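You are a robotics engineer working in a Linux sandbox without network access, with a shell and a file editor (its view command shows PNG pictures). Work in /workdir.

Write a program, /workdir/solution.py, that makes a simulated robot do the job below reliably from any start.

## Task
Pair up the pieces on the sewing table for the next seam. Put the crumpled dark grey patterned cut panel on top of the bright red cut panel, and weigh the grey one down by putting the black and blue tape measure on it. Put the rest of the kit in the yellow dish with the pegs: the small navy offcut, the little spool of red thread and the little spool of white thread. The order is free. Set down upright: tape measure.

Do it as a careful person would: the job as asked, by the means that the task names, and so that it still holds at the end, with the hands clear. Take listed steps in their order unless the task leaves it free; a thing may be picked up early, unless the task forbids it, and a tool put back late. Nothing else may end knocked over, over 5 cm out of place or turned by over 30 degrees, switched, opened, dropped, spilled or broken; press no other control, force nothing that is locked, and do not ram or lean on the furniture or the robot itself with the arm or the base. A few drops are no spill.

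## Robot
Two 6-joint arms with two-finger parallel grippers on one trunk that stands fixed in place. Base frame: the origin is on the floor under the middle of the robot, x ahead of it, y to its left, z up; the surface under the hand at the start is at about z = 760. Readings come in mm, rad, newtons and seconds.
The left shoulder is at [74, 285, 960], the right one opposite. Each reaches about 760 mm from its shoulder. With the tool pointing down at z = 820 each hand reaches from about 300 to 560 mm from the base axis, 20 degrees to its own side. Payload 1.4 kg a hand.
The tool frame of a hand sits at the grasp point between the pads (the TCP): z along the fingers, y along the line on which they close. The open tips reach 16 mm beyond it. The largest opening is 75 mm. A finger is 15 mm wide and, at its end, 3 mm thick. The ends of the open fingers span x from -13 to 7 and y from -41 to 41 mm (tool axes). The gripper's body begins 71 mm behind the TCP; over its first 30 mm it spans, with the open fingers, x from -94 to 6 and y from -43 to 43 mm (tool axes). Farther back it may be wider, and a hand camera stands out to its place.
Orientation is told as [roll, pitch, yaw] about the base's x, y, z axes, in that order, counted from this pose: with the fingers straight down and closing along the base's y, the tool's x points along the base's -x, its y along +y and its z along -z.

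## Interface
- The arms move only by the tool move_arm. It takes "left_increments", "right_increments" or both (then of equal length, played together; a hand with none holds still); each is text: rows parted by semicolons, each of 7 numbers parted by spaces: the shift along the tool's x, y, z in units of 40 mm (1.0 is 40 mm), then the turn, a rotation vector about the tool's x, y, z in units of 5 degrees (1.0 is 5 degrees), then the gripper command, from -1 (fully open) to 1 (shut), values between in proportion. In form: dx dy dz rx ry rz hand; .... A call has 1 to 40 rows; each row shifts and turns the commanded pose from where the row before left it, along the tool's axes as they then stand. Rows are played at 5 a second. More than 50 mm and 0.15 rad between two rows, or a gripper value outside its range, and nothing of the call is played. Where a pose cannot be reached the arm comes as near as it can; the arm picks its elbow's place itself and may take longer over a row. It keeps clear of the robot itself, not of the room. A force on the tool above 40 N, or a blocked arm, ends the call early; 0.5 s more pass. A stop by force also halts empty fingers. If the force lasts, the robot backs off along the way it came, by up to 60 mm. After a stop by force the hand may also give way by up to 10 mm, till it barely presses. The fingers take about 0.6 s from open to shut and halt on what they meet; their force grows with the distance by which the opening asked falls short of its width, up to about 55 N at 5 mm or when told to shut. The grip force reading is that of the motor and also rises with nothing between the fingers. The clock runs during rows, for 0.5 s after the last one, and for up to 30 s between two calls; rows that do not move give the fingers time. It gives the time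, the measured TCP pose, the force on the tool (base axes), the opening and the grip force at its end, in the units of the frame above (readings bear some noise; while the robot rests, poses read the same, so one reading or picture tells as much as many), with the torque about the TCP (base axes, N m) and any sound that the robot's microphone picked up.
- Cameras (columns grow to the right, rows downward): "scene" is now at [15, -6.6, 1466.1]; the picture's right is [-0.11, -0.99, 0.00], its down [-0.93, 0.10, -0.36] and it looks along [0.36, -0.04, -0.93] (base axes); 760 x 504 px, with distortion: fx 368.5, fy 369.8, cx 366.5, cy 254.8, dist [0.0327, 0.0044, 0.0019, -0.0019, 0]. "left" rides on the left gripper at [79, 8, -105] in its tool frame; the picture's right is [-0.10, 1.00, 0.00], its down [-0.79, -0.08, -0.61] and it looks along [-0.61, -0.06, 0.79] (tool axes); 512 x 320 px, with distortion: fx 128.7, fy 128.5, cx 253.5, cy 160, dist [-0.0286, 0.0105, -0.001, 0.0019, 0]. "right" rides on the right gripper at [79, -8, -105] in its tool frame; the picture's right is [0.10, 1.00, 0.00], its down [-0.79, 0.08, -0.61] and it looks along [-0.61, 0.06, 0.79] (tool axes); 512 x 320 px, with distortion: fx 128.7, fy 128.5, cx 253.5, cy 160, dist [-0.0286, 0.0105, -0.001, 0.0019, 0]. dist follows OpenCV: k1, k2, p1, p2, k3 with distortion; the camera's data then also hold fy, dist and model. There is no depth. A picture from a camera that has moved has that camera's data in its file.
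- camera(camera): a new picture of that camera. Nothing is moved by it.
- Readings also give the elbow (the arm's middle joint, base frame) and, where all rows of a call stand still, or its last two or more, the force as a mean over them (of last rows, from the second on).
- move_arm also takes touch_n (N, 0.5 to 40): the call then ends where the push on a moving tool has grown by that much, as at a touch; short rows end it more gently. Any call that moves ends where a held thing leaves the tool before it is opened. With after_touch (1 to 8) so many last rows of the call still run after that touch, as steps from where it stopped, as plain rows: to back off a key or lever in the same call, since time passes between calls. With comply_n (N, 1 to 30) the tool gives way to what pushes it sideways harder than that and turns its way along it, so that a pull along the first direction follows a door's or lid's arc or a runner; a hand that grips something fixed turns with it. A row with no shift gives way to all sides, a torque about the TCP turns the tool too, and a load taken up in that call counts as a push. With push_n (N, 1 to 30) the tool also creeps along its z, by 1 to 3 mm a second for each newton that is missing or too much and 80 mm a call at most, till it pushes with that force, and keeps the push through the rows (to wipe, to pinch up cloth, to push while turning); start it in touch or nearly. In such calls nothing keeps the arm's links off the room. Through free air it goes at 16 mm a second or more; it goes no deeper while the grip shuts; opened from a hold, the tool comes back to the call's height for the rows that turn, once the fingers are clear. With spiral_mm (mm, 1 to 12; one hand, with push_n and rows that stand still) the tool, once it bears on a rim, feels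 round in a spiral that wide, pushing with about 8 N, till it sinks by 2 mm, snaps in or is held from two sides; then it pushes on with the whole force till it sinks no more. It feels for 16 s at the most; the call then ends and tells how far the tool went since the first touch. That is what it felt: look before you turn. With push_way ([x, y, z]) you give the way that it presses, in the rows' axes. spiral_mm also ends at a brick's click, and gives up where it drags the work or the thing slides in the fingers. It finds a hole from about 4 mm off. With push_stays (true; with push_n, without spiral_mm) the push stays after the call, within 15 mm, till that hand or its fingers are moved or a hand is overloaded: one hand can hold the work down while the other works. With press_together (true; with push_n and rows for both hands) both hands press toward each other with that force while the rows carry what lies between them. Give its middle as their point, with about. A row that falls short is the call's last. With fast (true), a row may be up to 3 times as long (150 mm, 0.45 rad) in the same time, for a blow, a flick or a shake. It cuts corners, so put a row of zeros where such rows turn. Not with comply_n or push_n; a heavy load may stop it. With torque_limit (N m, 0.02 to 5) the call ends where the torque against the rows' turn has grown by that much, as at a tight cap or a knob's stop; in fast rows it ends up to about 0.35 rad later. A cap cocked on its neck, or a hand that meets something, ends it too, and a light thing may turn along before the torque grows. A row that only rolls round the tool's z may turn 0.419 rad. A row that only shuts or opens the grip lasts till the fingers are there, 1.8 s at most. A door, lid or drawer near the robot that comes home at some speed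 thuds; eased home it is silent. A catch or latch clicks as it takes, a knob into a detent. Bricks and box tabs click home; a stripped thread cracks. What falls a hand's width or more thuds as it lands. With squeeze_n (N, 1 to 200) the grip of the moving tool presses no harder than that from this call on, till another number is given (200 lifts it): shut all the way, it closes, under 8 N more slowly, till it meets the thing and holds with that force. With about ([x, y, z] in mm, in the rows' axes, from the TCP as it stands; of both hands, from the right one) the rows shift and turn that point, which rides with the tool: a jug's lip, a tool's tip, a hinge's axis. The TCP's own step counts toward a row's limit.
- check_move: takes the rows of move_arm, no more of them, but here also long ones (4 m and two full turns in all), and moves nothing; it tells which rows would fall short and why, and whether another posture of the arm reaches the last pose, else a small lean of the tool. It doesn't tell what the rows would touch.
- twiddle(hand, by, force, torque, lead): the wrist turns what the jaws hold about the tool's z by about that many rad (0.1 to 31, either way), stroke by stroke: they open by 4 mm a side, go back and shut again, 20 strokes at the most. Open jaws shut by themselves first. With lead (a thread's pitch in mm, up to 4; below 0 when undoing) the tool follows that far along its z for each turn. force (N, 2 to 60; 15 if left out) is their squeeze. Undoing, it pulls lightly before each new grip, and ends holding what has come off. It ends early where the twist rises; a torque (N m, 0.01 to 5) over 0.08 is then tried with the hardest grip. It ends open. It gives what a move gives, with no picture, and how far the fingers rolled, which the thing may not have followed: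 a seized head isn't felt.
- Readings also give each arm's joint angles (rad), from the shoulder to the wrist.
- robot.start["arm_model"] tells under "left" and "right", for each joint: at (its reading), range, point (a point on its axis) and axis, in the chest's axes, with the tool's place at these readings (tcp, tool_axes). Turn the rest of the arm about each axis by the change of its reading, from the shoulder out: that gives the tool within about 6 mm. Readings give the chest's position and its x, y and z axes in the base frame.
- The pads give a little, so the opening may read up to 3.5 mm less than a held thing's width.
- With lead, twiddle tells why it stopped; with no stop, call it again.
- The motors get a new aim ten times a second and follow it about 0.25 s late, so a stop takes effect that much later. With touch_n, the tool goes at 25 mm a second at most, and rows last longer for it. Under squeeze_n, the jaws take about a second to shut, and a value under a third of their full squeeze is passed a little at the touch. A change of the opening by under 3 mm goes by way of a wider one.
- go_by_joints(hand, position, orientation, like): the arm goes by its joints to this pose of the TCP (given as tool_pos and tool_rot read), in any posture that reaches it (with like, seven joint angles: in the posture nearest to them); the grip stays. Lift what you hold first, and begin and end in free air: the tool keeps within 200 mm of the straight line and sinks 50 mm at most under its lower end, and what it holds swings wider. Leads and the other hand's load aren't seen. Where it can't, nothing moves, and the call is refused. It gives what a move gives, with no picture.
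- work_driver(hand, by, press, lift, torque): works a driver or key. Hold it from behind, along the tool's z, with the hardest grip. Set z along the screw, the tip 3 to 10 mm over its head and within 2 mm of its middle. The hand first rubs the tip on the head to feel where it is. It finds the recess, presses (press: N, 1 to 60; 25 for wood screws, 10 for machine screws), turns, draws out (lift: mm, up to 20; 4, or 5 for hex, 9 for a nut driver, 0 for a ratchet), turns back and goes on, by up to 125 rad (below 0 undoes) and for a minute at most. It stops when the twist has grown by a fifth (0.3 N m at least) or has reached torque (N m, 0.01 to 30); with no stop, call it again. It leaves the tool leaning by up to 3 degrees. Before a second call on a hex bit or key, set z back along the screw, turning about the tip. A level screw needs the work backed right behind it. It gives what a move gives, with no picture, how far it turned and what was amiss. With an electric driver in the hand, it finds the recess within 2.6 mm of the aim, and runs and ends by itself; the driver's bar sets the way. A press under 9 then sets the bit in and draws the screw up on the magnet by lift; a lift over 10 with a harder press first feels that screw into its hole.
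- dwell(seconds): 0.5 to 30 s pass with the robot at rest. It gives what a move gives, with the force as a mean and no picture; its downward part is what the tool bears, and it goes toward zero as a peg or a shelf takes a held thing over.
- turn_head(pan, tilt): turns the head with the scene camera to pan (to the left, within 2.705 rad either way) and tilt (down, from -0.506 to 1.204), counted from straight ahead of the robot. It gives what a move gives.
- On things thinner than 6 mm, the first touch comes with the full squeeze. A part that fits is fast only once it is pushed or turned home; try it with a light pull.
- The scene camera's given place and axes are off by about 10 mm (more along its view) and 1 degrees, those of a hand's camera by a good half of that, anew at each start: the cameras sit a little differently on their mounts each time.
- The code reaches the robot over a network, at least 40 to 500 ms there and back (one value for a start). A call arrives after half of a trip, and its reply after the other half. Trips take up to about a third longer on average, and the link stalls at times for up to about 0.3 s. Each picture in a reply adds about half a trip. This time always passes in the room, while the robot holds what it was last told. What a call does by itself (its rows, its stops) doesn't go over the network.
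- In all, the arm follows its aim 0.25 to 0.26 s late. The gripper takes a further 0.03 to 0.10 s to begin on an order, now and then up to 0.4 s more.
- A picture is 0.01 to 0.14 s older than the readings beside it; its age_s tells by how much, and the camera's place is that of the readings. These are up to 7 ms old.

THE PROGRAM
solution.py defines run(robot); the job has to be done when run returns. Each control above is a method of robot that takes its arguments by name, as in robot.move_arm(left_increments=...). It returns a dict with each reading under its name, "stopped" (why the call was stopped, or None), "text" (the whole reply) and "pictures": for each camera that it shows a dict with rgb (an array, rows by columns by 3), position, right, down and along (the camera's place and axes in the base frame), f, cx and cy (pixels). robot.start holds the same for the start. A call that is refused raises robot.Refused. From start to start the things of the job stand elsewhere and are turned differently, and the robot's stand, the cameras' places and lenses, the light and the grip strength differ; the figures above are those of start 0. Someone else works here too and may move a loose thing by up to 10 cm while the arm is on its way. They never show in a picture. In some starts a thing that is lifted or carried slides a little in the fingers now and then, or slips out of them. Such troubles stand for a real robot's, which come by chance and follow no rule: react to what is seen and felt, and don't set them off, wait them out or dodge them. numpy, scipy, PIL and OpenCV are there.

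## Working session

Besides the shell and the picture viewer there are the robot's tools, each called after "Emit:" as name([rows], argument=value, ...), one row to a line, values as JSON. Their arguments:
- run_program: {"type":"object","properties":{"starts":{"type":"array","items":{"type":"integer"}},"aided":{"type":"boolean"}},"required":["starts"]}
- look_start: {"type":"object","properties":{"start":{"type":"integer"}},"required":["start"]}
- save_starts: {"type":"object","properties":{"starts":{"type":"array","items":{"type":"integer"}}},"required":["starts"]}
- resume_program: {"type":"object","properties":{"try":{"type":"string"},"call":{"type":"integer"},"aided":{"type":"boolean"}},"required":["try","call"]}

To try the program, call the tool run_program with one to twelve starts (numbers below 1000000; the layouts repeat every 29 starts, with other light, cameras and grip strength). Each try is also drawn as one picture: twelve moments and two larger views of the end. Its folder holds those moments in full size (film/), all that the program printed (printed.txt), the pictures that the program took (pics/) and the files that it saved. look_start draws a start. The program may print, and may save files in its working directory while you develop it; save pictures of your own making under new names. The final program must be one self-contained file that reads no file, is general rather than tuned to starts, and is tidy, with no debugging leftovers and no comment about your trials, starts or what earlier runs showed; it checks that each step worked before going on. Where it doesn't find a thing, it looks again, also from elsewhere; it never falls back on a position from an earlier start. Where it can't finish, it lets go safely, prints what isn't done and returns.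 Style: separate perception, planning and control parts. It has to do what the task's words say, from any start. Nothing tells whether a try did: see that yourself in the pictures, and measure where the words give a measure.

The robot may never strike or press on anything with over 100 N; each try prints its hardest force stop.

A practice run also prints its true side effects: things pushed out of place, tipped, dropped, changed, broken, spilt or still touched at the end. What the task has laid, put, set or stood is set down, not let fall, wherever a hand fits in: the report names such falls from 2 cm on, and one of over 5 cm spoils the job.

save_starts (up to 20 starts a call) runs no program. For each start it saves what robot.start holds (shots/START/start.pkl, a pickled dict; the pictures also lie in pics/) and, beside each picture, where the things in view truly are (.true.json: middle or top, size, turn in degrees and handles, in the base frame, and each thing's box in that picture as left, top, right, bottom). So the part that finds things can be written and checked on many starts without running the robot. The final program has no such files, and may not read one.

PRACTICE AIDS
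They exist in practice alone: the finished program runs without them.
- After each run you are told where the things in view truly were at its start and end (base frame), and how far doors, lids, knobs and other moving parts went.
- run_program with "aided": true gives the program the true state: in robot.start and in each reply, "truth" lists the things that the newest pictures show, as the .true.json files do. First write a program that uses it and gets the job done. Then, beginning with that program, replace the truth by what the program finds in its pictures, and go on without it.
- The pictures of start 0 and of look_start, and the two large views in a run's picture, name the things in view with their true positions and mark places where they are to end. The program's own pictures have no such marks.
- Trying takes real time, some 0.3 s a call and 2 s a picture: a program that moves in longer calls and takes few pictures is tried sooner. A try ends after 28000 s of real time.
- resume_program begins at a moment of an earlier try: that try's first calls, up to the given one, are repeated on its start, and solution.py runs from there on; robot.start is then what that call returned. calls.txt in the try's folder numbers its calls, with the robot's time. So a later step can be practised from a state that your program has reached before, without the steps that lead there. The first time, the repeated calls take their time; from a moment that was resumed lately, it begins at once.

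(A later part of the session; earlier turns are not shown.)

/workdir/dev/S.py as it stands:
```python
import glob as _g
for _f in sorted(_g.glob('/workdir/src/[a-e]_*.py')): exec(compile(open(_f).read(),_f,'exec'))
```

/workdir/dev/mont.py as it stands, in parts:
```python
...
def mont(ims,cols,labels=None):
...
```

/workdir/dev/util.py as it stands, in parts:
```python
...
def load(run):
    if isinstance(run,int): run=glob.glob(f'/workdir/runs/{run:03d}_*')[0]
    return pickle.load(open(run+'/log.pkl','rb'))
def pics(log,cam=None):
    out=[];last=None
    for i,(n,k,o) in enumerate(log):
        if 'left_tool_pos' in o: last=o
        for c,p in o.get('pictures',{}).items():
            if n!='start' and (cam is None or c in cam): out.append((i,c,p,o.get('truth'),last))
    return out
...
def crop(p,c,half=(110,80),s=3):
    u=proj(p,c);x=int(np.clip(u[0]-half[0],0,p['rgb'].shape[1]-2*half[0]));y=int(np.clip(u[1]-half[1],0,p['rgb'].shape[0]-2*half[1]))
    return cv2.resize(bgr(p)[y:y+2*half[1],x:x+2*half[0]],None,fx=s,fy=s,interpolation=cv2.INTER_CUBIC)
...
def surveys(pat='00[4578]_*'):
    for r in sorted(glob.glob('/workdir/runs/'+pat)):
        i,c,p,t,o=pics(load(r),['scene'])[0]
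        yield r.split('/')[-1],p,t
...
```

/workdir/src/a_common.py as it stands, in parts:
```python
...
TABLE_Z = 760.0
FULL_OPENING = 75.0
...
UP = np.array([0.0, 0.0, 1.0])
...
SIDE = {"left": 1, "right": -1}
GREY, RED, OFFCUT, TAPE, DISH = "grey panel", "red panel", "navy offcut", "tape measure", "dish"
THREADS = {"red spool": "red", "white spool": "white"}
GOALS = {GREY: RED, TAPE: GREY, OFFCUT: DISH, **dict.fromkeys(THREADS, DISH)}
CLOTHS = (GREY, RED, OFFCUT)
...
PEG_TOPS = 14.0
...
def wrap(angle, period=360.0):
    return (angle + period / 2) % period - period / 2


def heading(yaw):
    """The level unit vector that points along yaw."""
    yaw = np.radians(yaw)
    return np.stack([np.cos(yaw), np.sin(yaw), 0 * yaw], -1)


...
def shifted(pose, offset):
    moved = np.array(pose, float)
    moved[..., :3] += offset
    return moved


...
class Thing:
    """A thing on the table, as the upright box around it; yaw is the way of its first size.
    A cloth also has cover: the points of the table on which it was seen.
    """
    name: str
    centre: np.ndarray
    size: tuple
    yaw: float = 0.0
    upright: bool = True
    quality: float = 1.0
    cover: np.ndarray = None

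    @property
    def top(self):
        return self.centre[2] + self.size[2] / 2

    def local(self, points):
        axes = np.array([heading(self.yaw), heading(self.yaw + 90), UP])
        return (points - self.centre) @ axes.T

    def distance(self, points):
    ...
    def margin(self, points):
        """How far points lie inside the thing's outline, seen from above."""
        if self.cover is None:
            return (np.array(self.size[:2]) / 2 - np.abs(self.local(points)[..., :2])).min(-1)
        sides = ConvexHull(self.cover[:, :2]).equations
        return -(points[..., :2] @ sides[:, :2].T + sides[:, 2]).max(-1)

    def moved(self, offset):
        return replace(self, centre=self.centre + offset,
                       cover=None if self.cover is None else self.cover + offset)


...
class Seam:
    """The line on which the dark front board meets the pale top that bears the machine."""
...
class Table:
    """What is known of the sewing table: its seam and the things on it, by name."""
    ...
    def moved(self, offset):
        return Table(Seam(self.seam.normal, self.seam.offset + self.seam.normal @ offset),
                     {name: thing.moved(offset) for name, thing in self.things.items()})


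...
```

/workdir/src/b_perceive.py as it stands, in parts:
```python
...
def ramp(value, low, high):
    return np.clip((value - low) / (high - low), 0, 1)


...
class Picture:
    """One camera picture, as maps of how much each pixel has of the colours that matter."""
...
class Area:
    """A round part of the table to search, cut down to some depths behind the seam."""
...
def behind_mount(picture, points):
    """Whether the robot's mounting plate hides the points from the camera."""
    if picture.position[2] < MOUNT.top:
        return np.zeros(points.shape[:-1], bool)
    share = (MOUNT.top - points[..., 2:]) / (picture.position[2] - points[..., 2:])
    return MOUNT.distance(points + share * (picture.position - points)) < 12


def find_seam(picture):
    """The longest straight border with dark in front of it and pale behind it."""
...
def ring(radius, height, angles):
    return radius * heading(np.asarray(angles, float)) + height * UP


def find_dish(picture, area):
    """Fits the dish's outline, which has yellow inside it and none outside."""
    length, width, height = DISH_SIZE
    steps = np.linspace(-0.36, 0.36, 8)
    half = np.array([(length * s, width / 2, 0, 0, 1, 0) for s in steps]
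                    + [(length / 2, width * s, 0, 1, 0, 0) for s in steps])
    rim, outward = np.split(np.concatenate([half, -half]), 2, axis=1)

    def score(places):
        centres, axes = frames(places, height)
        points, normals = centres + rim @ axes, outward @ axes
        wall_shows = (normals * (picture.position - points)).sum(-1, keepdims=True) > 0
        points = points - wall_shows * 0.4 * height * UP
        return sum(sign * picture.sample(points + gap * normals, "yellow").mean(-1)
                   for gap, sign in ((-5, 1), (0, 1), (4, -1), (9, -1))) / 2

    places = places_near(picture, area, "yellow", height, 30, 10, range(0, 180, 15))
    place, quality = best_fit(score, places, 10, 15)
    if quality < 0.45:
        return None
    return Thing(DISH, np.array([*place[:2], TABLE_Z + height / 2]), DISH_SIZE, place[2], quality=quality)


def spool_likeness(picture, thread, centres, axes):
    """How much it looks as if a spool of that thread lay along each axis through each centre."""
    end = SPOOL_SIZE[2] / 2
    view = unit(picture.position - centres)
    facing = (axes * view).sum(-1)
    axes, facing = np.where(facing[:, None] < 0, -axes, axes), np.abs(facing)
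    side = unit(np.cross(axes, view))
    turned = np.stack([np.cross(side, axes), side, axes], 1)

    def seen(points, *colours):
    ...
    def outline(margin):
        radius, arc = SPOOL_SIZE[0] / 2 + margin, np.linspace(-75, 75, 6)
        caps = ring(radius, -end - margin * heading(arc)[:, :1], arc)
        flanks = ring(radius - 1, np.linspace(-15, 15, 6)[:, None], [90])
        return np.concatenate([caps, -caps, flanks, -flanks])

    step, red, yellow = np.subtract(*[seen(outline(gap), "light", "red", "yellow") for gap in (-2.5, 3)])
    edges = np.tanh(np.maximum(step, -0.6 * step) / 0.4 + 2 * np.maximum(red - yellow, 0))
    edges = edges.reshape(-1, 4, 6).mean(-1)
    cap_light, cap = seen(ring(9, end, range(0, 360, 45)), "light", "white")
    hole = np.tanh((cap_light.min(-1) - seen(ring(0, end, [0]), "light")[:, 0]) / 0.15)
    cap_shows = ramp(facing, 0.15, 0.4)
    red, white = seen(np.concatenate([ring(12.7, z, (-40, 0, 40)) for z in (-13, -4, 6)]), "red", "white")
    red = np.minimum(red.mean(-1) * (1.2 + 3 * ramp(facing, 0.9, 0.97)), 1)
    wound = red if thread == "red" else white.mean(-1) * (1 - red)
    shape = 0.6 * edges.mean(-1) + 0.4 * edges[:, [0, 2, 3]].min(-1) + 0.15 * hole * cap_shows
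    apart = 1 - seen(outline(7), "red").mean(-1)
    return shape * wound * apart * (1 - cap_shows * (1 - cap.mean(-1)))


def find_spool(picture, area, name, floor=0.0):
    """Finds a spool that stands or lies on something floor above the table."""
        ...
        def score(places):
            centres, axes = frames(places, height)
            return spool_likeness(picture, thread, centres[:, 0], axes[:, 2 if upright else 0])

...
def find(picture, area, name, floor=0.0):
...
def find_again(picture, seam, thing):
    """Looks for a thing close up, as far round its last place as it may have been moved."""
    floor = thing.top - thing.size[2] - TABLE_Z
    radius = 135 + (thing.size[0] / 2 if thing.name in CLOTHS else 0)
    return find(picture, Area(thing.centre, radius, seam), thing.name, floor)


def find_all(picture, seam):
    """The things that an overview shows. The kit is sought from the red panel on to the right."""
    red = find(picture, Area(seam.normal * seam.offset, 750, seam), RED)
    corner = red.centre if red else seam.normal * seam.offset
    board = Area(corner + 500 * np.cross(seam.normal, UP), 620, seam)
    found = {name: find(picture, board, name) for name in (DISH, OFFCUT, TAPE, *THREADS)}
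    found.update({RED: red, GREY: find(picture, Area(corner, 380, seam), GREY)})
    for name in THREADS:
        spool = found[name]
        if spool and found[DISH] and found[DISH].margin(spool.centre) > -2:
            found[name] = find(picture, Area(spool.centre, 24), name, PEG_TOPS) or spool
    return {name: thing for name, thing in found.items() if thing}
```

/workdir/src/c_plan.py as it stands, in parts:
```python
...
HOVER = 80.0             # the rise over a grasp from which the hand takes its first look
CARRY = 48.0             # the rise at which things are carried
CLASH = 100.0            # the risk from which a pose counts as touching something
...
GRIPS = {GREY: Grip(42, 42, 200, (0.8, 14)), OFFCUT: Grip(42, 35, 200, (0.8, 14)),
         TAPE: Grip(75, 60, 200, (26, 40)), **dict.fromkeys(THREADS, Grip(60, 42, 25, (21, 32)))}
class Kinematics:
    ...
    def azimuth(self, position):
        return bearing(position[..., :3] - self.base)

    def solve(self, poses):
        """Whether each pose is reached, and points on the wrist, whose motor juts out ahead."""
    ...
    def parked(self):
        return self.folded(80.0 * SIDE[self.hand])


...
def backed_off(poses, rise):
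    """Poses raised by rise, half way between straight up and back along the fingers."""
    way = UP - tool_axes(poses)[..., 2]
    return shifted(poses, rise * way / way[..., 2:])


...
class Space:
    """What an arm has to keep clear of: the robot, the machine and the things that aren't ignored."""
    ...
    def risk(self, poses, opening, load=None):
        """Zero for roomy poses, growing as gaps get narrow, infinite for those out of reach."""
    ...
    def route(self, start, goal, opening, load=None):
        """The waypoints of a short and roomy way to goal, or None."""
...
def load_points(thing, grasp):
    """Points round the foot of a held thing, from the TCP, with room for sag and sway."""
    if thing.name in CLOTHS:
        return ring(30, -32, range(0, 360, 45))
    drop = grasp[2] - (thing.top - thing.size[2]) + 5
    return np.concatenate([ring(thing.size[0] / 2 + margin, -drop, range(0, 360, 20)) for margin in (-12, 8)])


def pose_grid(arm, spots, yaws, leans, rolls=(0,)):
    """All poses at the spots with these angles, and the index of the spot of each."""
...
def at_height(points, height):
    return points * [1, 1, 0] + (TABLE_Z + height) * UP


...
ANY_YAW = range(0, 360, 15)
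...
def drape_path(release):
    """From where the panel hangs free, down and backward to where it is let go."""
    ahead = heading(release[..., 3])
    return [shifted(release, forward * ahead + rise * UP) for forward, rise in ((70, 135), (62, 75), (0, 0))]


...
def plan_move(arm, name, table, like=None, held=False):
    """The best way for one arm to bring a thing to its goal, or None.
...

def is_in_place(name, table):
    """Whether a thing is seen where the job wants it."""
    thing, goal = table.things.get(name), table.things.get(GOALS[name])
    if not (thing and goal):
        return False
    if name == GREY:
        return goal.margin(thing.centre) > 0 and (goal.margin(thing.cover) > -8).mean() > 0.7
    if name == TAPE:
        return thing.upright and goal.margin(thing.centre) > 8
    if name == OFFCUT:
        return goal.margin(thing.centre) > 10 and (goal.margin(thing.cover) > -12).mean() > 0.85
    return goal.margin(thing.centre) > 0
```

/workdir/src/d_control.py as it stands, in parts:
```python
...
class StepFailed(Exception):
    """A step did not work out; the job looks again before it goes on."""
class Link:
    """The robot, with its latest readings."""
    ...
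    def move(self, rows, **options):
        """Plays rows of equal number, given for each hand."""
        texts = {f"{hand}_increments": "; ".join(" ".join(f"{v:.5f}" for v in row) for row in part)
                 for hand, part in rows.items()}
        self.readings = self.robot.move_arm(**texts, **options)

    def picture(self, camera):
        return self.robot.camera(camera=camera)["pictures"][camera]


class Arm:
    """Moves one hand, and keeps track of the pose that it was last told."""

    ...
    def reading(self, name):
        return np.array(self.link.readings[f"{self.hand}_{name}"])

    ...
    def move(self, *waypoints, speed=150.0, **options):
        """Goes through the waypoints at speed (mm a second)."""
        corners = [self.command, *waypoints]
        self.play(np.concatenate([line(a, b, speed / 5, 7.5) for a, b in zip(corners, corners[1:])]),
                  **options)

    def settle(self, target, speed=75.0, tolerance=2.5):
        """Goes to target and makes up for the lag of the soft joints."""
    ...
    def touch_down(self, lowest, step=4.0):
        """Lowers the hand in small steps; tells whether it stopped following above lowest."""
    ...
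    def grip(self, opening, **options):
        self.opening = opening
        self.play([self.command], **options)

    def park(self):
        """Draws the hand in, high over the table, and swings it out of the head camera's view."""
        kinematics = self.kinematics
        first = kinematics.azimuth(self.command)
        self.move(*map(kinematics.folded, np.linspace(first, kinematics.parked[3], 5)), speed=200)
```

```bash
cd /workdir && python - <<'E'
s=open('src/a_common.py').read()
s=s.replace('''    cover: np.ndarray = None
''','''    cover: np.ndarray = None
    seen_close: bool = False
''')
s=s.replace('''    def moved(self, offset):
        return Table(Seam(self.seam.normal, self.seam.offset + self.seam.normal @ offset),
                     {name: thing.moved(offset) for name, thing in self.things.items()})
''','''    def correct(self, offset):
        """Shifts all that only the head camera has seen."""
        self.seam.offset += self.seam.normal @ offset
        self.things = {name: thing if thing.seen_close else thing.moved(offset)
                       for name, thing in self.things.items()}
''')
open('src/a_common.py','w').write(s)

s=open('src/c_plan.py').read()
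s=s.replace('((70, 135), (62, 75), (0, 0))','((70, 150), (62, 75), (0, 0))')
s=s.replace('''CARRY = 48.0             # the rise at which things are carried''','''CARRY = 50.0             # the rise of its second look, at which things are also carried''')
s=s.replace('''

def is_in_place''','''

def plan_pull(space, grasp):
    """Up, back and a little to the left, which draws the panel out from under its neighbours."""
    back, left = -heading(grasp[3]), np.cross(UP, space.seam.normal)
    paths = [np.array([shifted(grasp, share * length * back + 10 * left + rise * UP)
                       for share, rise in ((0.3, 50), (0.9, 100), (1, 165))]) for length in (85, 55, 25, 0)]
    return min(paths, key=lambda path: min(space.risk(path, 0).max(), 1000) // 10)


def plan_look(arms, table, point):
    """The arm, and the pose for it, that give a good view of a point; None if there is none."""
    options = []
    for arm in arms:
        spots = [at_height(point + ahead * heading(arm.azimuth(point)), 130) for ahead in (0, 60, -60, -120)]
        poses, index = pose_grid(arm, spots, ANY_YAW, (0, 15, 30, 45))
        costs = Space(arm, table).cost(poses, FULL_OPENING, 0) + 3 * index
        options.append((costs.min(), arm.hand, poses[costs.argmin()]))
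    cost, hand, pose = min(options, key=lambda option: option[0])
    return (hand, pose) if np.isfinite(cost) else None


def is_in_place''')
open('src/c_plan.py','w').write(s)

s=open('src/d_control.py').read()
s=s.replace('''        self.readings = self.robot.move_arm(**texts, **options)
''','''        try:
            self.readings = self.robot.move_arm(**texts, **options)
        except self.robot.Refused as refusal:
            raise StepFailed(f"a move was refused: {refusal}") from refusal

    def turn_head(self, pan, tilt):
        self.robot.turn_head(pan=pan, tilt=tilt)
''')
a=s.index('    def park(self)')
s=s[:a]+'''    def holds(self, grip):
        return self.opening == 0 and grip.widths[0] < self.width < grip.widths[1]

    def travel(self, space, goal, load=None):
        """Goes through free air to goal, round whatever stands in the way."""
        waypoints = space.route(self.command, goal, max(self.opening, self.width), load)
        if waypoints is None:
            raise StepFailed(f"the {self.hand} arm has no free way")
        self.move(*waypoints, speed=200 if load is None else 120)
        lag = np.abs(self.pose - self.command)
        if lag[:3].max() > 25 or lag[3:].max() > 6:
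            self.command = self.pose
            raise StepFailed(f"the {self.hand} arm did not get there")

    def withdraw(self, rise):
        """Draws the hand back and up, as far as the arm's reach allows."""
        for share in (1, 0.6, 0.3):
            goal = backed_off(self.command, share * rise)
            if self.kinematics.solve(goal)[0]:
                return self.move(goal, speed=75)

    def park(self, space=None):
        """Draws the hand in, high over the table, and swings it out of the head camera's view."""
        arm = self.kinematics
        if np.allclose(self.command, arm.parked):
            return
        waypoints = space and space.route(self.command, arm.parked, self.opening)
        swing = np.linspace(arm.azimuth(self.command), arm.parked[3], 5)
        self.move(*(waypoints or map(arm.folded, swing)), speed=200)
'''
open('src/d_control.py','w').write(s)
E
cat > src/e_job.py <<'E'


# ======================================================================================
# The job
# ======================================================================================


class Scout:
    """Takes the pictures and keeps the table's state up to date."""

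    HEAD_POSES = ((0.0, 1.05), (-0.4, 1.15), (0.45, 1.15))
    SAME_PLACE = 32.0    # the most by which the head's and a hand's camera disagree

    def __init__(self, link, arms):
        self.link, self.arms = link, arms
        self.table = None
        self.correction = np.zeros(3)
        self.head = None

    def clear_view(self):
        for arm in self.arms.values():
            arm.park(self.table and Space(arm.kinematics, self.table))

    def overview(self, head):
        if head != self.head:
            self.link.turn_head(*head)
            self.head = head
        return Picture(self.link.picture("scene"), self.correction)

    def survey(self):
        """Looks over the whole table, and again from elsewhere for whatever doesn't show."""
        self.clear_view()
        names, seen = {*GOALS, *GOALS.values()}, {}
        for head in self.HEAD_POSES:
            picture = self.overview(head)
            seam = self.table.seam if self.table else find_seam(picture)
            if seam:
                self.table = self.table or Table(seam, {})
                seen = find_all(picture, seam) | seen
            if names <= seen.keys():
                break
        if not self.table:
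            raise StepFailed("the sewing table is not in view")
        for thing in seen.values():
            self.note(thing)
        for name in sorted(names - seen.keys()):
            self.search(name)
        red = self.table.things.get(RED)
        if red and not red.seen_close and behind_mount(picture, red.cover - (15, 0, 0)).any():
            self.inspect(RED, red.centre)
        return self.table

    def note(self, thing):
        """A cloth that shows only in part, under what was put on it, keeps its known outline."""
        known = self.table.things.get(thing.name)
        if not (known and thing.name in CLOTHS and len(thing.cover) < 0.9 * len(known.cover)
                and (known.margin(thing.cover) > -15).mean() > 0.95):
            self.table.things[thing.name] = thing

    def inspect(self, name, point):
        """Looks for a thing round a point with a hand's camera."""
        view = plan_look([arm.kinematics for arm in self.arms.values()], self.table, point)
        if view is None:
            return None
        arm = self.arms[view[0]]
        arm.opening = FULL_OPENING
        arm.travel(Space(arm.kinematics, self.table), view[1])
        thing = find(Picture(self.link.picture(arm.hand)), Area(point, 200, self.table.seam), name)
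        if thing:
            self.table.things[name] = replace(thing, seen_close=True)
        self.clear_view()
        return thing

    def search(self, name):
        """Tries a thing's last place, and then the whole board, from close up."""
        things, seam = self.table.things, self.table.seam
        if name == OFFCUT and is_in_place(name, self.table):
            return
        last = things.pop(name, None)
        board = [seam.normal * (seam.offset - 130) + along * np.cross(UP, seam.normal)
                 for along in range(-500, 501, 250)]
        for point in [thing.centre for thing in (last, things.get(GOALS.get(name))) if thing] + board:
            if self.inspect(name, point):
                return

    def sight(self, arm, name):
        """Finds a thing from the hand over it; tells whether it is still where it was taken to be."""
        known = self.table.things[name]
        thing = find_again(Picture(self.link.picture(arm.hand)), self.table.seam, known)
        if thing is None:
            raise StepFailed(f"the {name} does not show from the {arm.hand} hand")
        shift = (thing.centre - known.centre) * [1, 1, 0]
        turn = wrap(thing.yaw - known.yaw, 180) if name == TAPE or not thing.upright else 0
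        stayed = np.linalg.norm(shift) < self.SAME_PLACE and abs(turn) < 30 and thing.upright == known.upright
        if stayed:
            thing.yaw -= 0.6 * turn
            if not known.seen_close:
                step = shift * (0.5 if self.correction.any() else 1.0)
                self.correction += step
                self.table.correct(step)
        self.table.things[name] = replace(thing, seen_close=True)
        return stayed


class Transfer:
    """One hand brings one thing to its goal."""

    def __init__(self, scout, arm, name, plan):
        self.scout, self.arm, self.name, self.plan = scout, arm, name, plan
        self.table, self.grip = scout.table, GRIPS[name]
        self.load = None

    def space(self, *ignored):
        return Space(self.arm.kinematics, self.table, ignored)

    def replan(self, held=False):
        plan = plan_move(self.arm.kinematics, self.name, self.table, self.plan, held)
        if plan is None:
            raise StepFailed(f"the {self.arm.hand} arm has no safe way to move the {self.name}")
        self.plan = plan

    def check_hold(self):
        if not self.arm.holds(self.grip):
            raise StepFailed(f"the {self.name} is not between the fingers")

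    def carry_out(self):
        try:
            self.home_in()
            self.take()
            if self.name == GREY:
                self.drape()
            else:
                self.carry()
                self.lower(self.plan.release)
            self.let_go()
        except StepFailed:
            self.give_up()
            raise
        finally:
            if self.load is not None:
                del self.table.things[self.name]

    def home_in(self):
        """Comes down over the thing in two stages, with a look and a correction at each."""
        self.arm.opening = self.grip.taking
        for rise in (HOVER, CARRY):
            self.arm.travel(self.space(*[self.name] * (rise < HOVER)), backed_off(self.plan.grasp, rise))
            if not self.scout.sight(self.arm, self.name):
                raise StepFailed(f"the {self.name} is no longer where it was")
            self.replan()

    def take(self):
        arm, grasp = self.arm, self.plan.grasp
        arm.move(backed_off(grasp, CARRY - 10), speed=75)
        if self.name in CLOTHS:
            arm.settle(shifted(grasp, 10 * UP))
            arm.touch_down(grasp[2] - 12, 5)
            arm.move(shifted(arm.command, -8 * UP))
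        else:
            arm.settle(grasp)
        self.load = load_points(self.table.things[self.name], grasp)
        arm.grip(0, squeeze_n=self.grip.squeeze)
        self.check_hold()

    def drape(self):
        space = self.space(*CLOTHS)
        hanging, *laying = drape_path(self.plan.release)
        self.arm.move(*plan_pull(space, self.plan.grasp), speed=90)
        self.arm.travel(space, hanging, self.load)
        self.check_hold()
        self.arm.move(*laying, speed=75)

    def carry(self):
        """Brings the thing over its goal, which it follows if that is the dish and it was moved."""
        self.arm.move(backed_off(self.plan.grasp, CARRY), speed=75)
        for _ in range(3):
            self.check_hold()
            self.arm.travel(self.space(self.name), backed_off(self.plan.release, CARRY - 10), self.load)
            if GOALS[self.name] != DISH or self.follow_dish():
                return self.check_hold()
        raise StepFailed("the dish does not stay in one place")

    def follow_dish(self):
        things = self.table.things
        contents = [name for name in GOALS if GOALS[name] == DISH and is_in_place(name, self.table)]
        offsets = [things[name].centre - things[DISH].centre for name in contents]
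        stayed = self.scout.sight(self.arm, DISH)
        for name, offset in zip(contents, offsets):
            things[name] = things[name].moved(things[DISH].centre + offset - things[name].centre)
        self.replan(held=True)
        return stayed

    def lower(self, pose):
        """Lowers the held thing until it bears on what is under it."""
        arm = self.arm
        arm.move(backed_off(pose, 32), speed=75)
        if self.name in CLOTHS:
            return arm.settle(pose)
        arm.settle(shifted(pose, (22 if self.name == TAPE else 9) * UP))
        arm.touch_down(pose[2] - 16, 4)
        if self.name == TAPE:
            arm.move(shifted(arm.command, -6 * UP))

    def let_go(self):
        self.arm.grip(max(self.grip.leaving, min(self.arm.width + 15, FULL_OPENING)))
        self.arm.withdraw(HOVER)

    def give_up(self):
        """Puts back what the hand still holds, and draws the hand clear."""
        arm, grasp = self.arm, self.plan.grasp
        if arm.opening == 0 and arm.width > self.grip.widths[0]:
            if np.linalg.norm((arm.pose - grasp)[:3]) > 20:
                arm.travel(self.space(self.name), backed_off(grasp, CARRY), self.load)
                self.lower(shifted(grasp, 10 * UP * (self.name in CLOTHS)))
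            self.let_go()
        else:
            arm.withdraw(max(TABLE_Z + 115 - arm.command[2], 10))
            arm.grip(self.grip.taking)


class Job:
    TRIES = 6

    def __init__(self, robot):
        link = Link(robot)
        self.arms = {hand: Arm(link, hand) for hand in SIDE}
        self.scout = Scout(link, self.arms)
        self.tries = dict.fromkeys(GOALS, 0)
        self.undone = list(GOALS)

    def next_transfer(self, table):
        """The first step that is still to do and can be done now."""
        for name in self.undone:
            waiting = name == TAPE and GREY in self.undone
            if waiting or self.tries[name] >= self.TRIES or not {name, GOALS[name]} <= table.things.keys():
                continue
            plans = [plan_move(arm.kinematics, name, table) for arm in self.arms.values()]
            plan = min(filter(None, plans), key=lambda plan: plan.cost, default=None)
            if plan:
                self.tries[name] += 1
                return Transfer(self.scout, self.arms[plan.hand], name, plan)
        return None

    def carry_out(self):
        """Looks, does one step, and looks again, until a look shows nothing more that it can do."""
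        for _ in range(self.TRIES * len(GOALS) + 1):
            try:
                table = self.scout.survey()
                self.undone = [name for name in GOALS if not is_in_place(name, table)]
                transfer = self.next_transfer(table)
                if transfer is None:
                    break
                transfer.carry_out()
            except StepFailed as failure:
                print(f"Looking again: {failure}")
        for name in self.undone:
            print(f"Not done: the {name} is not {'in' if GOALS[name] == DISH else 'on'} the {GOALS[name]}.")


def run(robot):
    Job(robot).carry_out()
E
cat > dev/log.py <<'E'


import pickle as _pickle, time as _time
np.set_printoptions(precision=1,suppress=True,linewidth=200)
def _tr(*a):
    with open('trace.txt','a') as f: print(len(LOG.log)-1,*a,file=f)
class _Log:
    def __init__(s,robot): s.r=robot; s.start=robot.start; s.log=[('start',{},robot.start)]
    def __getattr__(s,n):
        f=getattr(s.r,n)
        if n=='Refused': return f
        def g(**k):
            o=f(**k); s.log.append((n,k,o))
            if n=='move_arm' and (o['stopped'] or any(w in o['text'] for w in('short by','leant','sound','thud','hear'))): _tr('TEXT',o['stopped'],'|',[l for l in o['text'].splitlines() if not l.startswith(('left_','right_','chest','head','clock'))])
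            return o
        return g
    def save(s): _pickle.dump([(n,k,dict(o)) for n,k,o in s.log],open('log.pkl','wb'))
def _th(t): return '%s %s y%.0f q%.2f%s%s'%(t.name,t.centre,t.yaw,t.quality,'' if t.upright else ' LYING',' %.0fx%.0f'%t.size[:2] if t.cover is not None else '')
def _hook(c,n,after):
    f=getattr(c,n)
    def g(s,*a,**k):
        try: return f(s,*a,**k)
        finally: after(s,*a)
    setattr(c,n,g)
_hook(Arm,'play',lambda s,*a:_tr(' ',s.hand[0],s.command,(s.pose-s.command)[:3],s.reading('wrist_force'),s.width))
_hook(Scout,'survey',lambda s:(_tr('SURVEY',s.correction,'; '.join(map(_th,s.table.things.values()))),LOG.save()))
_hook(Scout,'sight',lambda s,a,n:_tr('SIGHT',_th(s.table.things[n])))
_hook(Transfer,'__init__',lambda s,*a:_tr('STEP',s.name,s.plan))
_run=run
def run(robot):
    global LOG
    LOG=r=_Log(robot); t0=_time.time()
    try: _run(r)
    finally: r.save(); print('real',round(_time.time()-t0))
E
cat > build.sh <<'E'
#!/bin/sh
# ./build.sh -> practice build with logging; ./build.sh final -> final file
cd /workdir; if [ "$1" = final ]; then cat src/[a-e]_*.py > solution.py; else cat src/[a-e]_*.py $1 dev/log.py > solution.py; fi; python -c "import solution"
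E
chmod +x build.sh; ./build.sh
python - <<'E'
from dev.util import *
import dev.S as S,time
for r in ('005_start1','006_start1','008_start3','008_start4','008_start6'):
    i,c,p,t,o=pics(load('runs/'+r),['scene'])[-1];P=S.Picture(p);sm=S.find_seam(P);t0=time.time();F=S.find_all(P,sm)
    print(r,round(time.time()-t0,1),'; '.join('%s %s q%.2f%s %s'%(n,x.centre,x.quality,'' if x.upright else 'L',S.is_in_place(n,S.Table(sm,F)) if n in S.GOALS else '') for n,x in F.items()))
    print('   ',[(x['name'][:6],x['centre']) for x in t if x['name'][:3] in('tap','nav','thr','peg','gre')])
E
```

```text
005_start1 4.3 dish [ 303.4 -262.7  772.5] q0.88 ; navy offcut [ 301.2 -127.4  763. ] q1.00 False; tape measure [ 466.1 -158.   792.5] q0.58 False; red spool [ 486.  -324.2  781.5] q0.93 False; white spool [ 502.8 -269.2  781.5] q0.66 False; red panel [338.3  72.7 777. ] q1.00 ; grey panel [349.  116.1 773. ] q1.00 True
    [('grey c', [344.0, 104.0, 774.0]), ('tape m', [459.0, -171.0, 793.0]), ('navy o', [290.0, -143.0, 762.0]), ('peg di', [296.0, -280.0, 772.0]), ('thread', [478.0, -340.0, 781.0]), ('thread', [497.0, -285.0, 781.0])]
006_start1 3.6 dish [ 269.2 -370.1  772.5] q0.81 ; navy offcut [ 286.5 -123.7  763. ] q1.00 False; tape measure [373.5  51.2 792.5] q0.47 False; red spool [ 415.1 -274.8  781.5] q1.06 False; white spool [ 502.9 -269.4  781.5] q0.65 False; red panel [327.6  77.3 777. ] q1.00 ; grey panel [352.2 118.2 773. ] q1.00 True
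    [('grey c', [343.0, 105.0, 772.0]), ('tape m', [363.0, 43.0, 795.0]), ('navy o', [294.0, -141.0, 761.0]), ('peg di', [260.0, -393.0, 772.0]), ('thread', [406.0, -291.0, 781.0]), ('thread', [497.0, -285.0, 781.0])]
008_start3 7.3 dish [ 348.4 -331.7  772.5] q0.58 ; navy offcut [ 361.3 -309.2  763. ] q1.00 True; tape measure [ 482.4 -195.9  792.5] q0.52 False; white spool [ 340.4 -329.5  795.5] q1.07 True; red panel [381.   28.3 777. ] q1.00 ; grey panel [623.9 149.1 773. ] q1.00 False
    [('grey c', [632.0, 131.0, 769.0]), ('tape m', [473.0, -198.0, 793.0]), ('navy o', [349.0, -309.0, 774.0]), ('peg di', [348.0, -330.0, 772.0]), ('thread', [362.0, -356.0, 795.0]), ('thread', [336.0, -323.0, 796.0])]
008_start4 4.6 dish [ 341.6 -448.8  772.5] q0.82 ; navy offcut [ 348.2 -427.5  763. ] q1.00 True; tape measure [ 334.1 -321.9  792.5] q0.58 False; white spool [ 329.7 -451.3  795.5] q1.11 True; red panel [341.3  66.6 777. ] q1.00 ; grey panel [575.8 177.  773. ] q1.00 False
    [('grey c', [582.0, 181.0, 769.0]), ('tape m', [326.0, -327.0, 793.0]), ('navy o', [334.0, -427.0, 772.0]), ('peg di', [335.0, -459.0, 772.0]), ('thread', [350.0, -485.0, 795.0]), ('thread', [322.0, -460.0, 796.0])]
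008_start6 3.9 dish [ 275.4 -400.   772.5] q0.65 ; navy offcut [ 289.5 -377.   763. ] q1.00 True; tape measure [ 243.6 -268.9  792.5] q0.48 False; white spool [ 266.8 -397.7  795.5] q1.10 True; red panel [282.7 142.4 777. ] q1.00 ; grey panel [524.3 257.7 773. ] q1.00 False
    [('grey c', [532.0, 231.0, 769.0]), ('tape m', [250.0, -283.0, 793.0]), ('navy o', [289.0, -384.0, 772.0]), ('peg di', [285.0, -415.0, 772.0]), ('thread', [302.0, -440.0, 795.0]), ('thread', [274.0, -410.0, 796.0])]
```

```bash
cd /workdir && rm -f view/a.png; python - <<'E'
from dev.util import *
ims=[]
for r in ('008_start3','008_start4','008_start6'):
    i,c,p,t,o=pics(load('runs/'+r),['scene'])[-1]
    ims.append(crop(p,[x for x in t if x['name']=='peg dish'][0]['centre'],(42,32),5))
cv2.imwrite('view/a.png',mont(ims,3))
E
```

```text
(no output)
```

View /workdir/view/a.png

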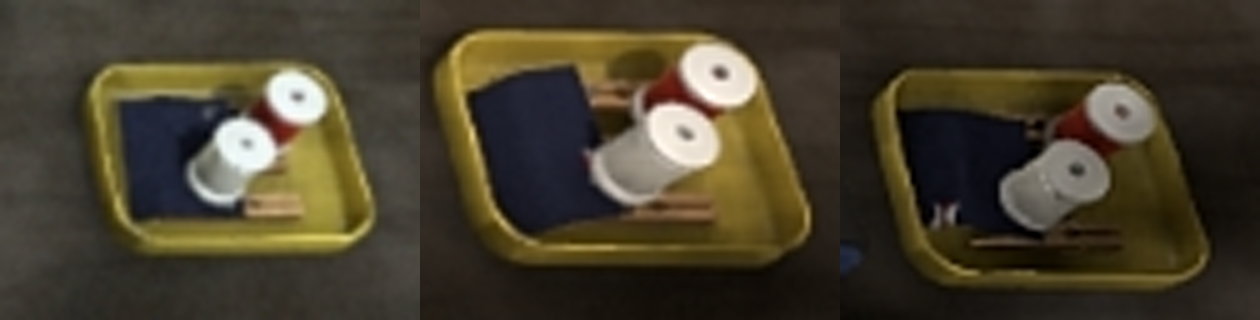

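```bash
cd /workdir && python - <<'E'
s=open('src/b_perceive.py').read()
s=s.replace('''def spool_likeness(picture, thread, centres, axes):
    """How much it looks as if a spool of that thread lay along each axis through each centre."""''','''def spool_likeness(picture, thread, centres, axes, crowded):
    """How much it looks as if a spool of that thread lay along each axis through each centre.

    Where it is crowded, a part of the spool may be hidden.
    """''')
s=s.replace('''    red, white = seen(np.concatenate([ring(12.7, z, (-40, 0, 40)) for z in (-13, -4, 6)]), "red", "white")
    red = np.minimum(red.mean(-1) * (1.2 + 3 * ramp(facing, 0.9, 0.97)), 1)
    wound = red if thread == "red" else white.mean(-1) * (1 - red)
    shape = 0.6 * edges.mean(-1) + 0.4 * edges[:, [0, 2, 3]].min(-1) + 0.15 * hole * cap_shows
''','''    red, white = seen(np.concatenate([ring(12.7, z, (-40, 0, 40)) for z in (-13, -4, 6)]), "red", "white")
    wound = np.sort(red if thread == "red" else white * (1 - red))[:, 4 * crowded:].mean(-1)
    if thread == "red":
        wound = np.minimum(wound * (1.2 + 3 * ramp(facing, 0.9, 0.97)), 1)
    else:
        wound = wound * ramp(red[:, 6:].mean(-1), 0.7, 0.2)
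    weakest = edges[:, 1] if crowded else edges[:, [0, 2, 3]].min(-1)
    shape = 0.6 * edges.mean(-1) + 0.4 * weakest + 0.15 * hole * cap_shows
''')
s=s.replace('axes[:, 2 if upright else 0])','axes[:, 2 if upright else 0], floor > 5)')
s=s.replace('    if quality < 0.45:\n        return None\n    return Thing(DISH','    if quality < 0.35:\n        return None\n    return Thing(DISH')
a=s.index('    for name in THREADS:\n        spool = found')
s=s[:a]+'''    dish = found[DISH]
    for name in THREADS if dish else ():
        loose, kept = found[name], find(picture, Area(dish.centre, 66), name, PEG_TOPS)
        if kept and dish.margin(kept.centre) > 5:
            if not loose or dish.margin(loose.centre) > -2 or kept.quality > loose.quality + 0.1:
                found[name] = kept
    return {name: thing for name, thing in found.items() if thing}
'''
open('src/b_perceive.py','w').write(s)
E
./build.sh; python - <<'E'
from dev.util import *
import dev.S as S,time
for r in ('005_start1','008_start3','008_start4','008_start6'):
    i,c,p,t,o=pics(load('runs/'+r),['scene'])[-1];P=S.Picture(p);sm=S.find_seam(P);t0=time.time();F=S.find_all(P,sm)
    print(r,'; '.join('%s %s q%.2f%s'%(n,x.centre,x.quality,'' if x.upright else 'L') for n,x in F.items() if 'spool' in n))
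for n,p,t in surveys():
    P=S.Picture(p);d=S.find_dish(P,S.Area(np.array([400,0,0]),700,S.find_seam(P)));print([x and round(x.quality,2) for x in [S.find(P,S.Area(d.centre,45),n,14) for n in S.THREADS]],end='')
E
```

```text
005_start1 red spool [ 486.  -324.2  781.5] q0.93; white spool [ 502.8 -269.2  781.5] q0.66
008_start3 red spool [ 367.6 -362.1  795.5] q0.52; white spool [ 340.6 -329.7  795.5] q1.10
008_start4 red spool [ 356.8 -477.2  795.5] q0.47; white spool [ 329.4 -451.2  795.5] q1.12
008_start6 red spool [ 294.  -426.4  795.5] q0.96; white spool [ 266.8 -397.6  795.5] q1.10
[None, None][None, None][None, None][None, None][None, None][None, None][None, None][None, None][None, None][None, None][None, None]
```

Emit:
run_program(starts=[1,7], aided=true)

```text
start 1: the program ran to its end; ended at 77 s after 51 calls; force stops 0; side effects: none; picture: runs/009_start1/film.png
truly, at the start (base frame, mm): grey cut panel middle [582.0, 181.0, 769.0], its own corners [[505.0, 232.0, 760.0], [500.0, 130.0, 760.0], [653.0, 134.0, 760.0], [665.0, 215.0, 761.0]], 59% lying open; red cut panel middle [332.0, 80.0, 770.0], its own corners [[247.0, 133.0, 760.0], [263.0, -43.0, 760.0], [423.0, 29.0, 761.0], [416.0, 162.0, 760.0]], 55% lying open; tape measure middle [459.0, -171.0, 793.0], turned -79.0 degrees; navy offcut middle [290.0, -143.0, 762.0], its own corners [[252.0, -114.0, 760.0], [258.0, -173.0, 762.0], [327.0, -173.0, 760.0], [321.0, -115.0, 767.0]], 100% lying open; peg dish middle [296.0, -280.0, 772.0], turned -90.0 degrees; thread spool middle [478.0, -340.0, 781.0], turned -19.0 degrees; thread spool middle [497.0, -285.0, 781.0], turned 131.0 degrees; clothes peg middle [322.0, -280.0, 769.0], turned -90.0 degrees; clothes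 peg middle [296.0, -280.0, 769.0], turned -90.0 degrees; clothes peg middle [270.0, -280.0, 769.0], turned -90.0 degrees; left needle tension knob middle [608.0, -403.0, 1031.0], turned to 90.0 degrees (shut 0.0, open 180.0); phone middle [605.0, -224.0, 818.0], turned 90.0 degrees; middle needle tension knob middle [608.0, -425.0, 979.0], turned to 90.0 degrees (shut 0.0, open 180.0); right needle tension knob middle [614.0, -445.0, 936.0], turned to 90.0 degrees (shut 0.0, open 180.0); oil filler lid middle [686.0, -285.0, 1058.0], turned to -0.0 degrees (shut 0.0, open 110.0); looper cover door middle [626.0, -346.0, 812.0], turned to -0.0 degrees (shut 0.0, open 80.0)
truly, at the end (base frame, mm): grey cut panel middle [320.0, 70.0, 785.0], its own corners [[312.0, 149.0, 776.0], [241.0, 90.0, 770.0], [333.0, 7.0, 761.0], [390.0, 66.0, 763.0]], 46% lying open; red cut panel middle [329.0, 85.0, 769.0], its own corners [[247.0, 133.0, 760.0], [255.0, -30.0, 760.0], [419.0, 37.0, 760.0], [416.0, 162.0, 760.0]], 52% lying open; tape measure middle [459.0, -171.0, 793.0], turned -79.0 degrees; navy offcut middle [290.0, -143.0, 762.0], its own corners [[252.0, -114.0, 760.0], [258.0, -173.0, 762.0], [327.0, -173.0, 760.0], [321.0, -115.0, 767.0]], 100% lying open; peg dish middle [296.0, -280.0, 772.0], turned -90.0 degrees; thread spool middle [478.0, -340.0, 781.0], turned -19.0 degrees; thread spool middle [497.0, -285.0, 781.0], turned 131.0 degrees; clothes peg middle [270.0, -280.0, 769.0], turned -90.0 degrees; motor switch middle [205.0, -682.0, 670.0], turned to -0.0 degrees (shut 0.0, open 44.0); phone connector middle [553.0, 251.0, 763.0], turned -90.0 degrees; clothes peg middle [296.0, -280.0, 769.0], turned -90.0 degrees; lamp switch middle [205.0,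 -738.0, 680.0], turned to 44.0 degrees (shut 0.0, open 44.0); clothes peg middle [322.0, -280.0, 769.0], turned -90.0 degrees
truly, parts that move: left needle tension knob turns from 0 (shut) to 180 (open) degrees: 90 at the start, 90 to 90 on the way, 90 at the end; middle needle tension knob turns from 0 (shut) to 180 (open) degrees: 90 at the start, 90 to 90 on the way, 90 at the end; right needle tension knob turns from 0 (shut) to 180 (open) degrees: 90 at the start, 90 to 90 on the way, 90 at the end; oil filler lid turns from 0 (shut) to 110 (open) degrees: -0 at the start, -0 to -0 on the way, -0 at the end; looper cover door turns from 0 (shut) to 80 (open) degrees: -0 at the start, -0 to -0 on the way, -0 at the end; motor switch turns from 0 (shut) to 44 (open) degrees: -0 at the start, -0 to -0 on the way, -0 at the end; lamp switch turns from 0 (shut) to 44 (open) degrees: 44 at the start, 44 to 44 on the way, 44 at the end
Looking again: the left arm fell short
Looking again: the left arm fell short
Looking again: the left arm fell short
Looking again: the left arm fell short
Looking again: the left arm fell short
Looking again: the left arm fell short
Looking again: the left arm fell short
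Looking again: the left arm fell short
Looking again: the left arm fell short
Looking again: the left arm fell short
Looking again: the left arm fell short
Looking again: the left arm fell short
Looking again: the left arm fell short
Looking again: the left arm fell short
Looking again: the left arm fell short
Looking again: the left arm fell short
Looking again: the left arm fell short
Looking again: the left arm fell short
Looking again: the left arm fell short
Looking again: the left arm fell short
Looking again: the left arm fell short
Looking again: the left arm fell short
Looking again: the left arm fell short
Looking again: the left arm fell short
Looking again: the left arm fell short
Looking again: the left arm fell short
Looking again: the left arm fell short
Looking again: the left arm fell short
Looking again: the left arm fell short
Looking again: the left arm fell short
Not done: the grey panel is not on the red panel.
Not done: the tape measure is not on the grey panel.
Not done: the navy offcut is not in the dish.
Not done: the red spool is not in the dish.
Not done: the white spool is not in the dish.
real 179

start 7: the program ran to its end; ended at 193 s after 107 calls; force stops 0; side effects: none; picture: runs/009_start7/film.png
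truly, at the start (base frame, mm): grey cut panel middle [582.0, 181.0, 769.0], its own corners [[505.0, 232.0, 760.0], [500.0, 130.0, 760.0], [653.0, 134.0, 760.0], [665.0, 215.0, 761.0]], 59% lying open; red cut panel middle [332.0, 80.0, 770.0], its own corners [[247.0, 133.0, 760.0], [263.0, -43.0, 760.0], [423.0, 29.0, 761.0], [416.0, 162.0, 760.0]], 55% lying open; tape measure middle [452.0, -235.0, 793.0], turned -116.0 degrees; navy offcut middle [290.0, -143.0, 762.0], its own corners [[252.0, -114.0, 760.0], [258.0, -173.0, 762.0], [327.0, -173.0, 760.0], [321.0, -115.0, 767.0]], 100% lying open; peg dish middle [335.0, -444.0, 772.0], turned -90.0 degrees; thread spool middle [471.0, -376.0, 781.0], turned 74.0 degrees; thread spool middle [407.0, -636.0, 781.0], turned 147.0 degrees; clothes peg middle [309.0, -444.0, 769.0], turned -90.0 degrees; clothes peg middle [335.0, -444.0, 769.0], turned -90.0 degrees; clothes peg middle [361.0, -444.0, 769.0], turned -90.0 degrees; middle needle tension knob middle [608.0, -425.0, 979.0], turned to 90.0 degrees (shut 0.0, open 180.0); left needle tension knob middle [608.0, -403.0, 1031.0], turned to 90.0 degrees (shut 0.0, open 180.0); right needle tension knob middle [614.0, -445.0, 936.0], turned to 90.0 degrees (shut 0.0, open 180.0); spreader tension knob middle [613.0, -458.0, 889.0], turned to 90.0 degrees (shut 0.0, open 180.0); looper tension knob middle [604.0, -465.0, 851.0], turned to 90.0 degrees (shut 0.0, open 180.0); looper cover door middle [626.0, -346.0, 812.0], turned to -0.0 degrees (shut 0.0, open 80.0)
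truly, at the end (base frame, mm): grey cut panel middle [582.0, 181.0, 769.0], its own corners [[505.0, 232.0, 760.0], [500.0, 130.0, 760.0], [653.0, 134.0, 760.0], [665.0, 215.0, 761.0]], 59% lying open; red cut panel middle [332.0, 80.0, 770.0], its own corners [[247.0, 133.0, 760.0], [263.0, -43.0, 760.0], [423.0, 29.0, 761.0], [416.0, 162.0, 760.0]], 55% lying open; tape measure middle [452.0, -235.0, 793.0], turned -116.0 degrees; navy offcut middle [336.0, -428.0, 775.0], its own corners [[301.0, -395.0, 775.0], [301.0, -453.0, 779.0], [370.0, -460.0, 777.0], [370.0, -401.0, 779.0]], 100% lying open; peg dish middle [335.0, -444.0, 772.0], turned -90.0 degrees; thread spool middle [328.0, -475.0, 795.0], turned 53.0 degrees; thread spool middle [352.0, -425.0, 796.0], turned 167.0 degrees; clothes peg middle [309.0, -445.0, 769.0], turned -90.0 degrees; clothes peg middle [335.0, -444.0, 769.0], turned -90.0 degrees; clothes peg middle [361.0, -444.0, 769.0], turned -90.0 degrees; motor switch middle [205.0, -682.0, 670.0], turned to -0.0 degrees (shut 0.0, open 44.0); lamp switch middle [205.0, -738.0, 680.0], turned to 44.0 degrees (shut 0.0, open 44.0)
truly, parts that move: middle needle tension knob turns from 0 (shut) to 180 (open) degrees: 90 at the start, 90 to 90 on the way, 90 at the end; left needle tension knob turns from 0 (shut) to 180 (open) degrees: 90 at the start, 90 to 90 on the way, 90 at the end; right needle tension knob turns from 0 (shut) to 180 (open) degrees: 90 at the start, 90 to 90 on the way, 90 at the end; spreader tension knob turns from 0 (shut) to 180 (open) degrees: 90 at the start, 90 to 90 on the way, 90 at the end; looper tension knob turns from 0 (shut) to 180 (open) degrees: 90 at the start, 90 to 90 on the way, 90 at the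 end; looper cover door turns from 0 (shut) to 80 (open) degrees: -0 at the start, -0 to -0 on the way, -0 at the end; motor switch turns from 0 (shut) to 44 (open) degrees: -0 at the start, -0 to -0 on the way, -0 at the end; lamp switch turns from 0 (shut) to 44 (open) degrees: 44 at the start, 44 to 44 on the way, 44 at the end
Looking again: the grey panel is no longer where it was
Looking again: the grey panel is no longer where it was
Looking again: the grey panel is no longer where it was
Looking again: the grey panel is no longer where it was
Looking again: the grey panel is no longer where it was
Looking again: the grey panel is no longer where it was
Not done: the grey panel is not on the red panel.
Not done: the tape measure is not on the grey panel.
real 268
```

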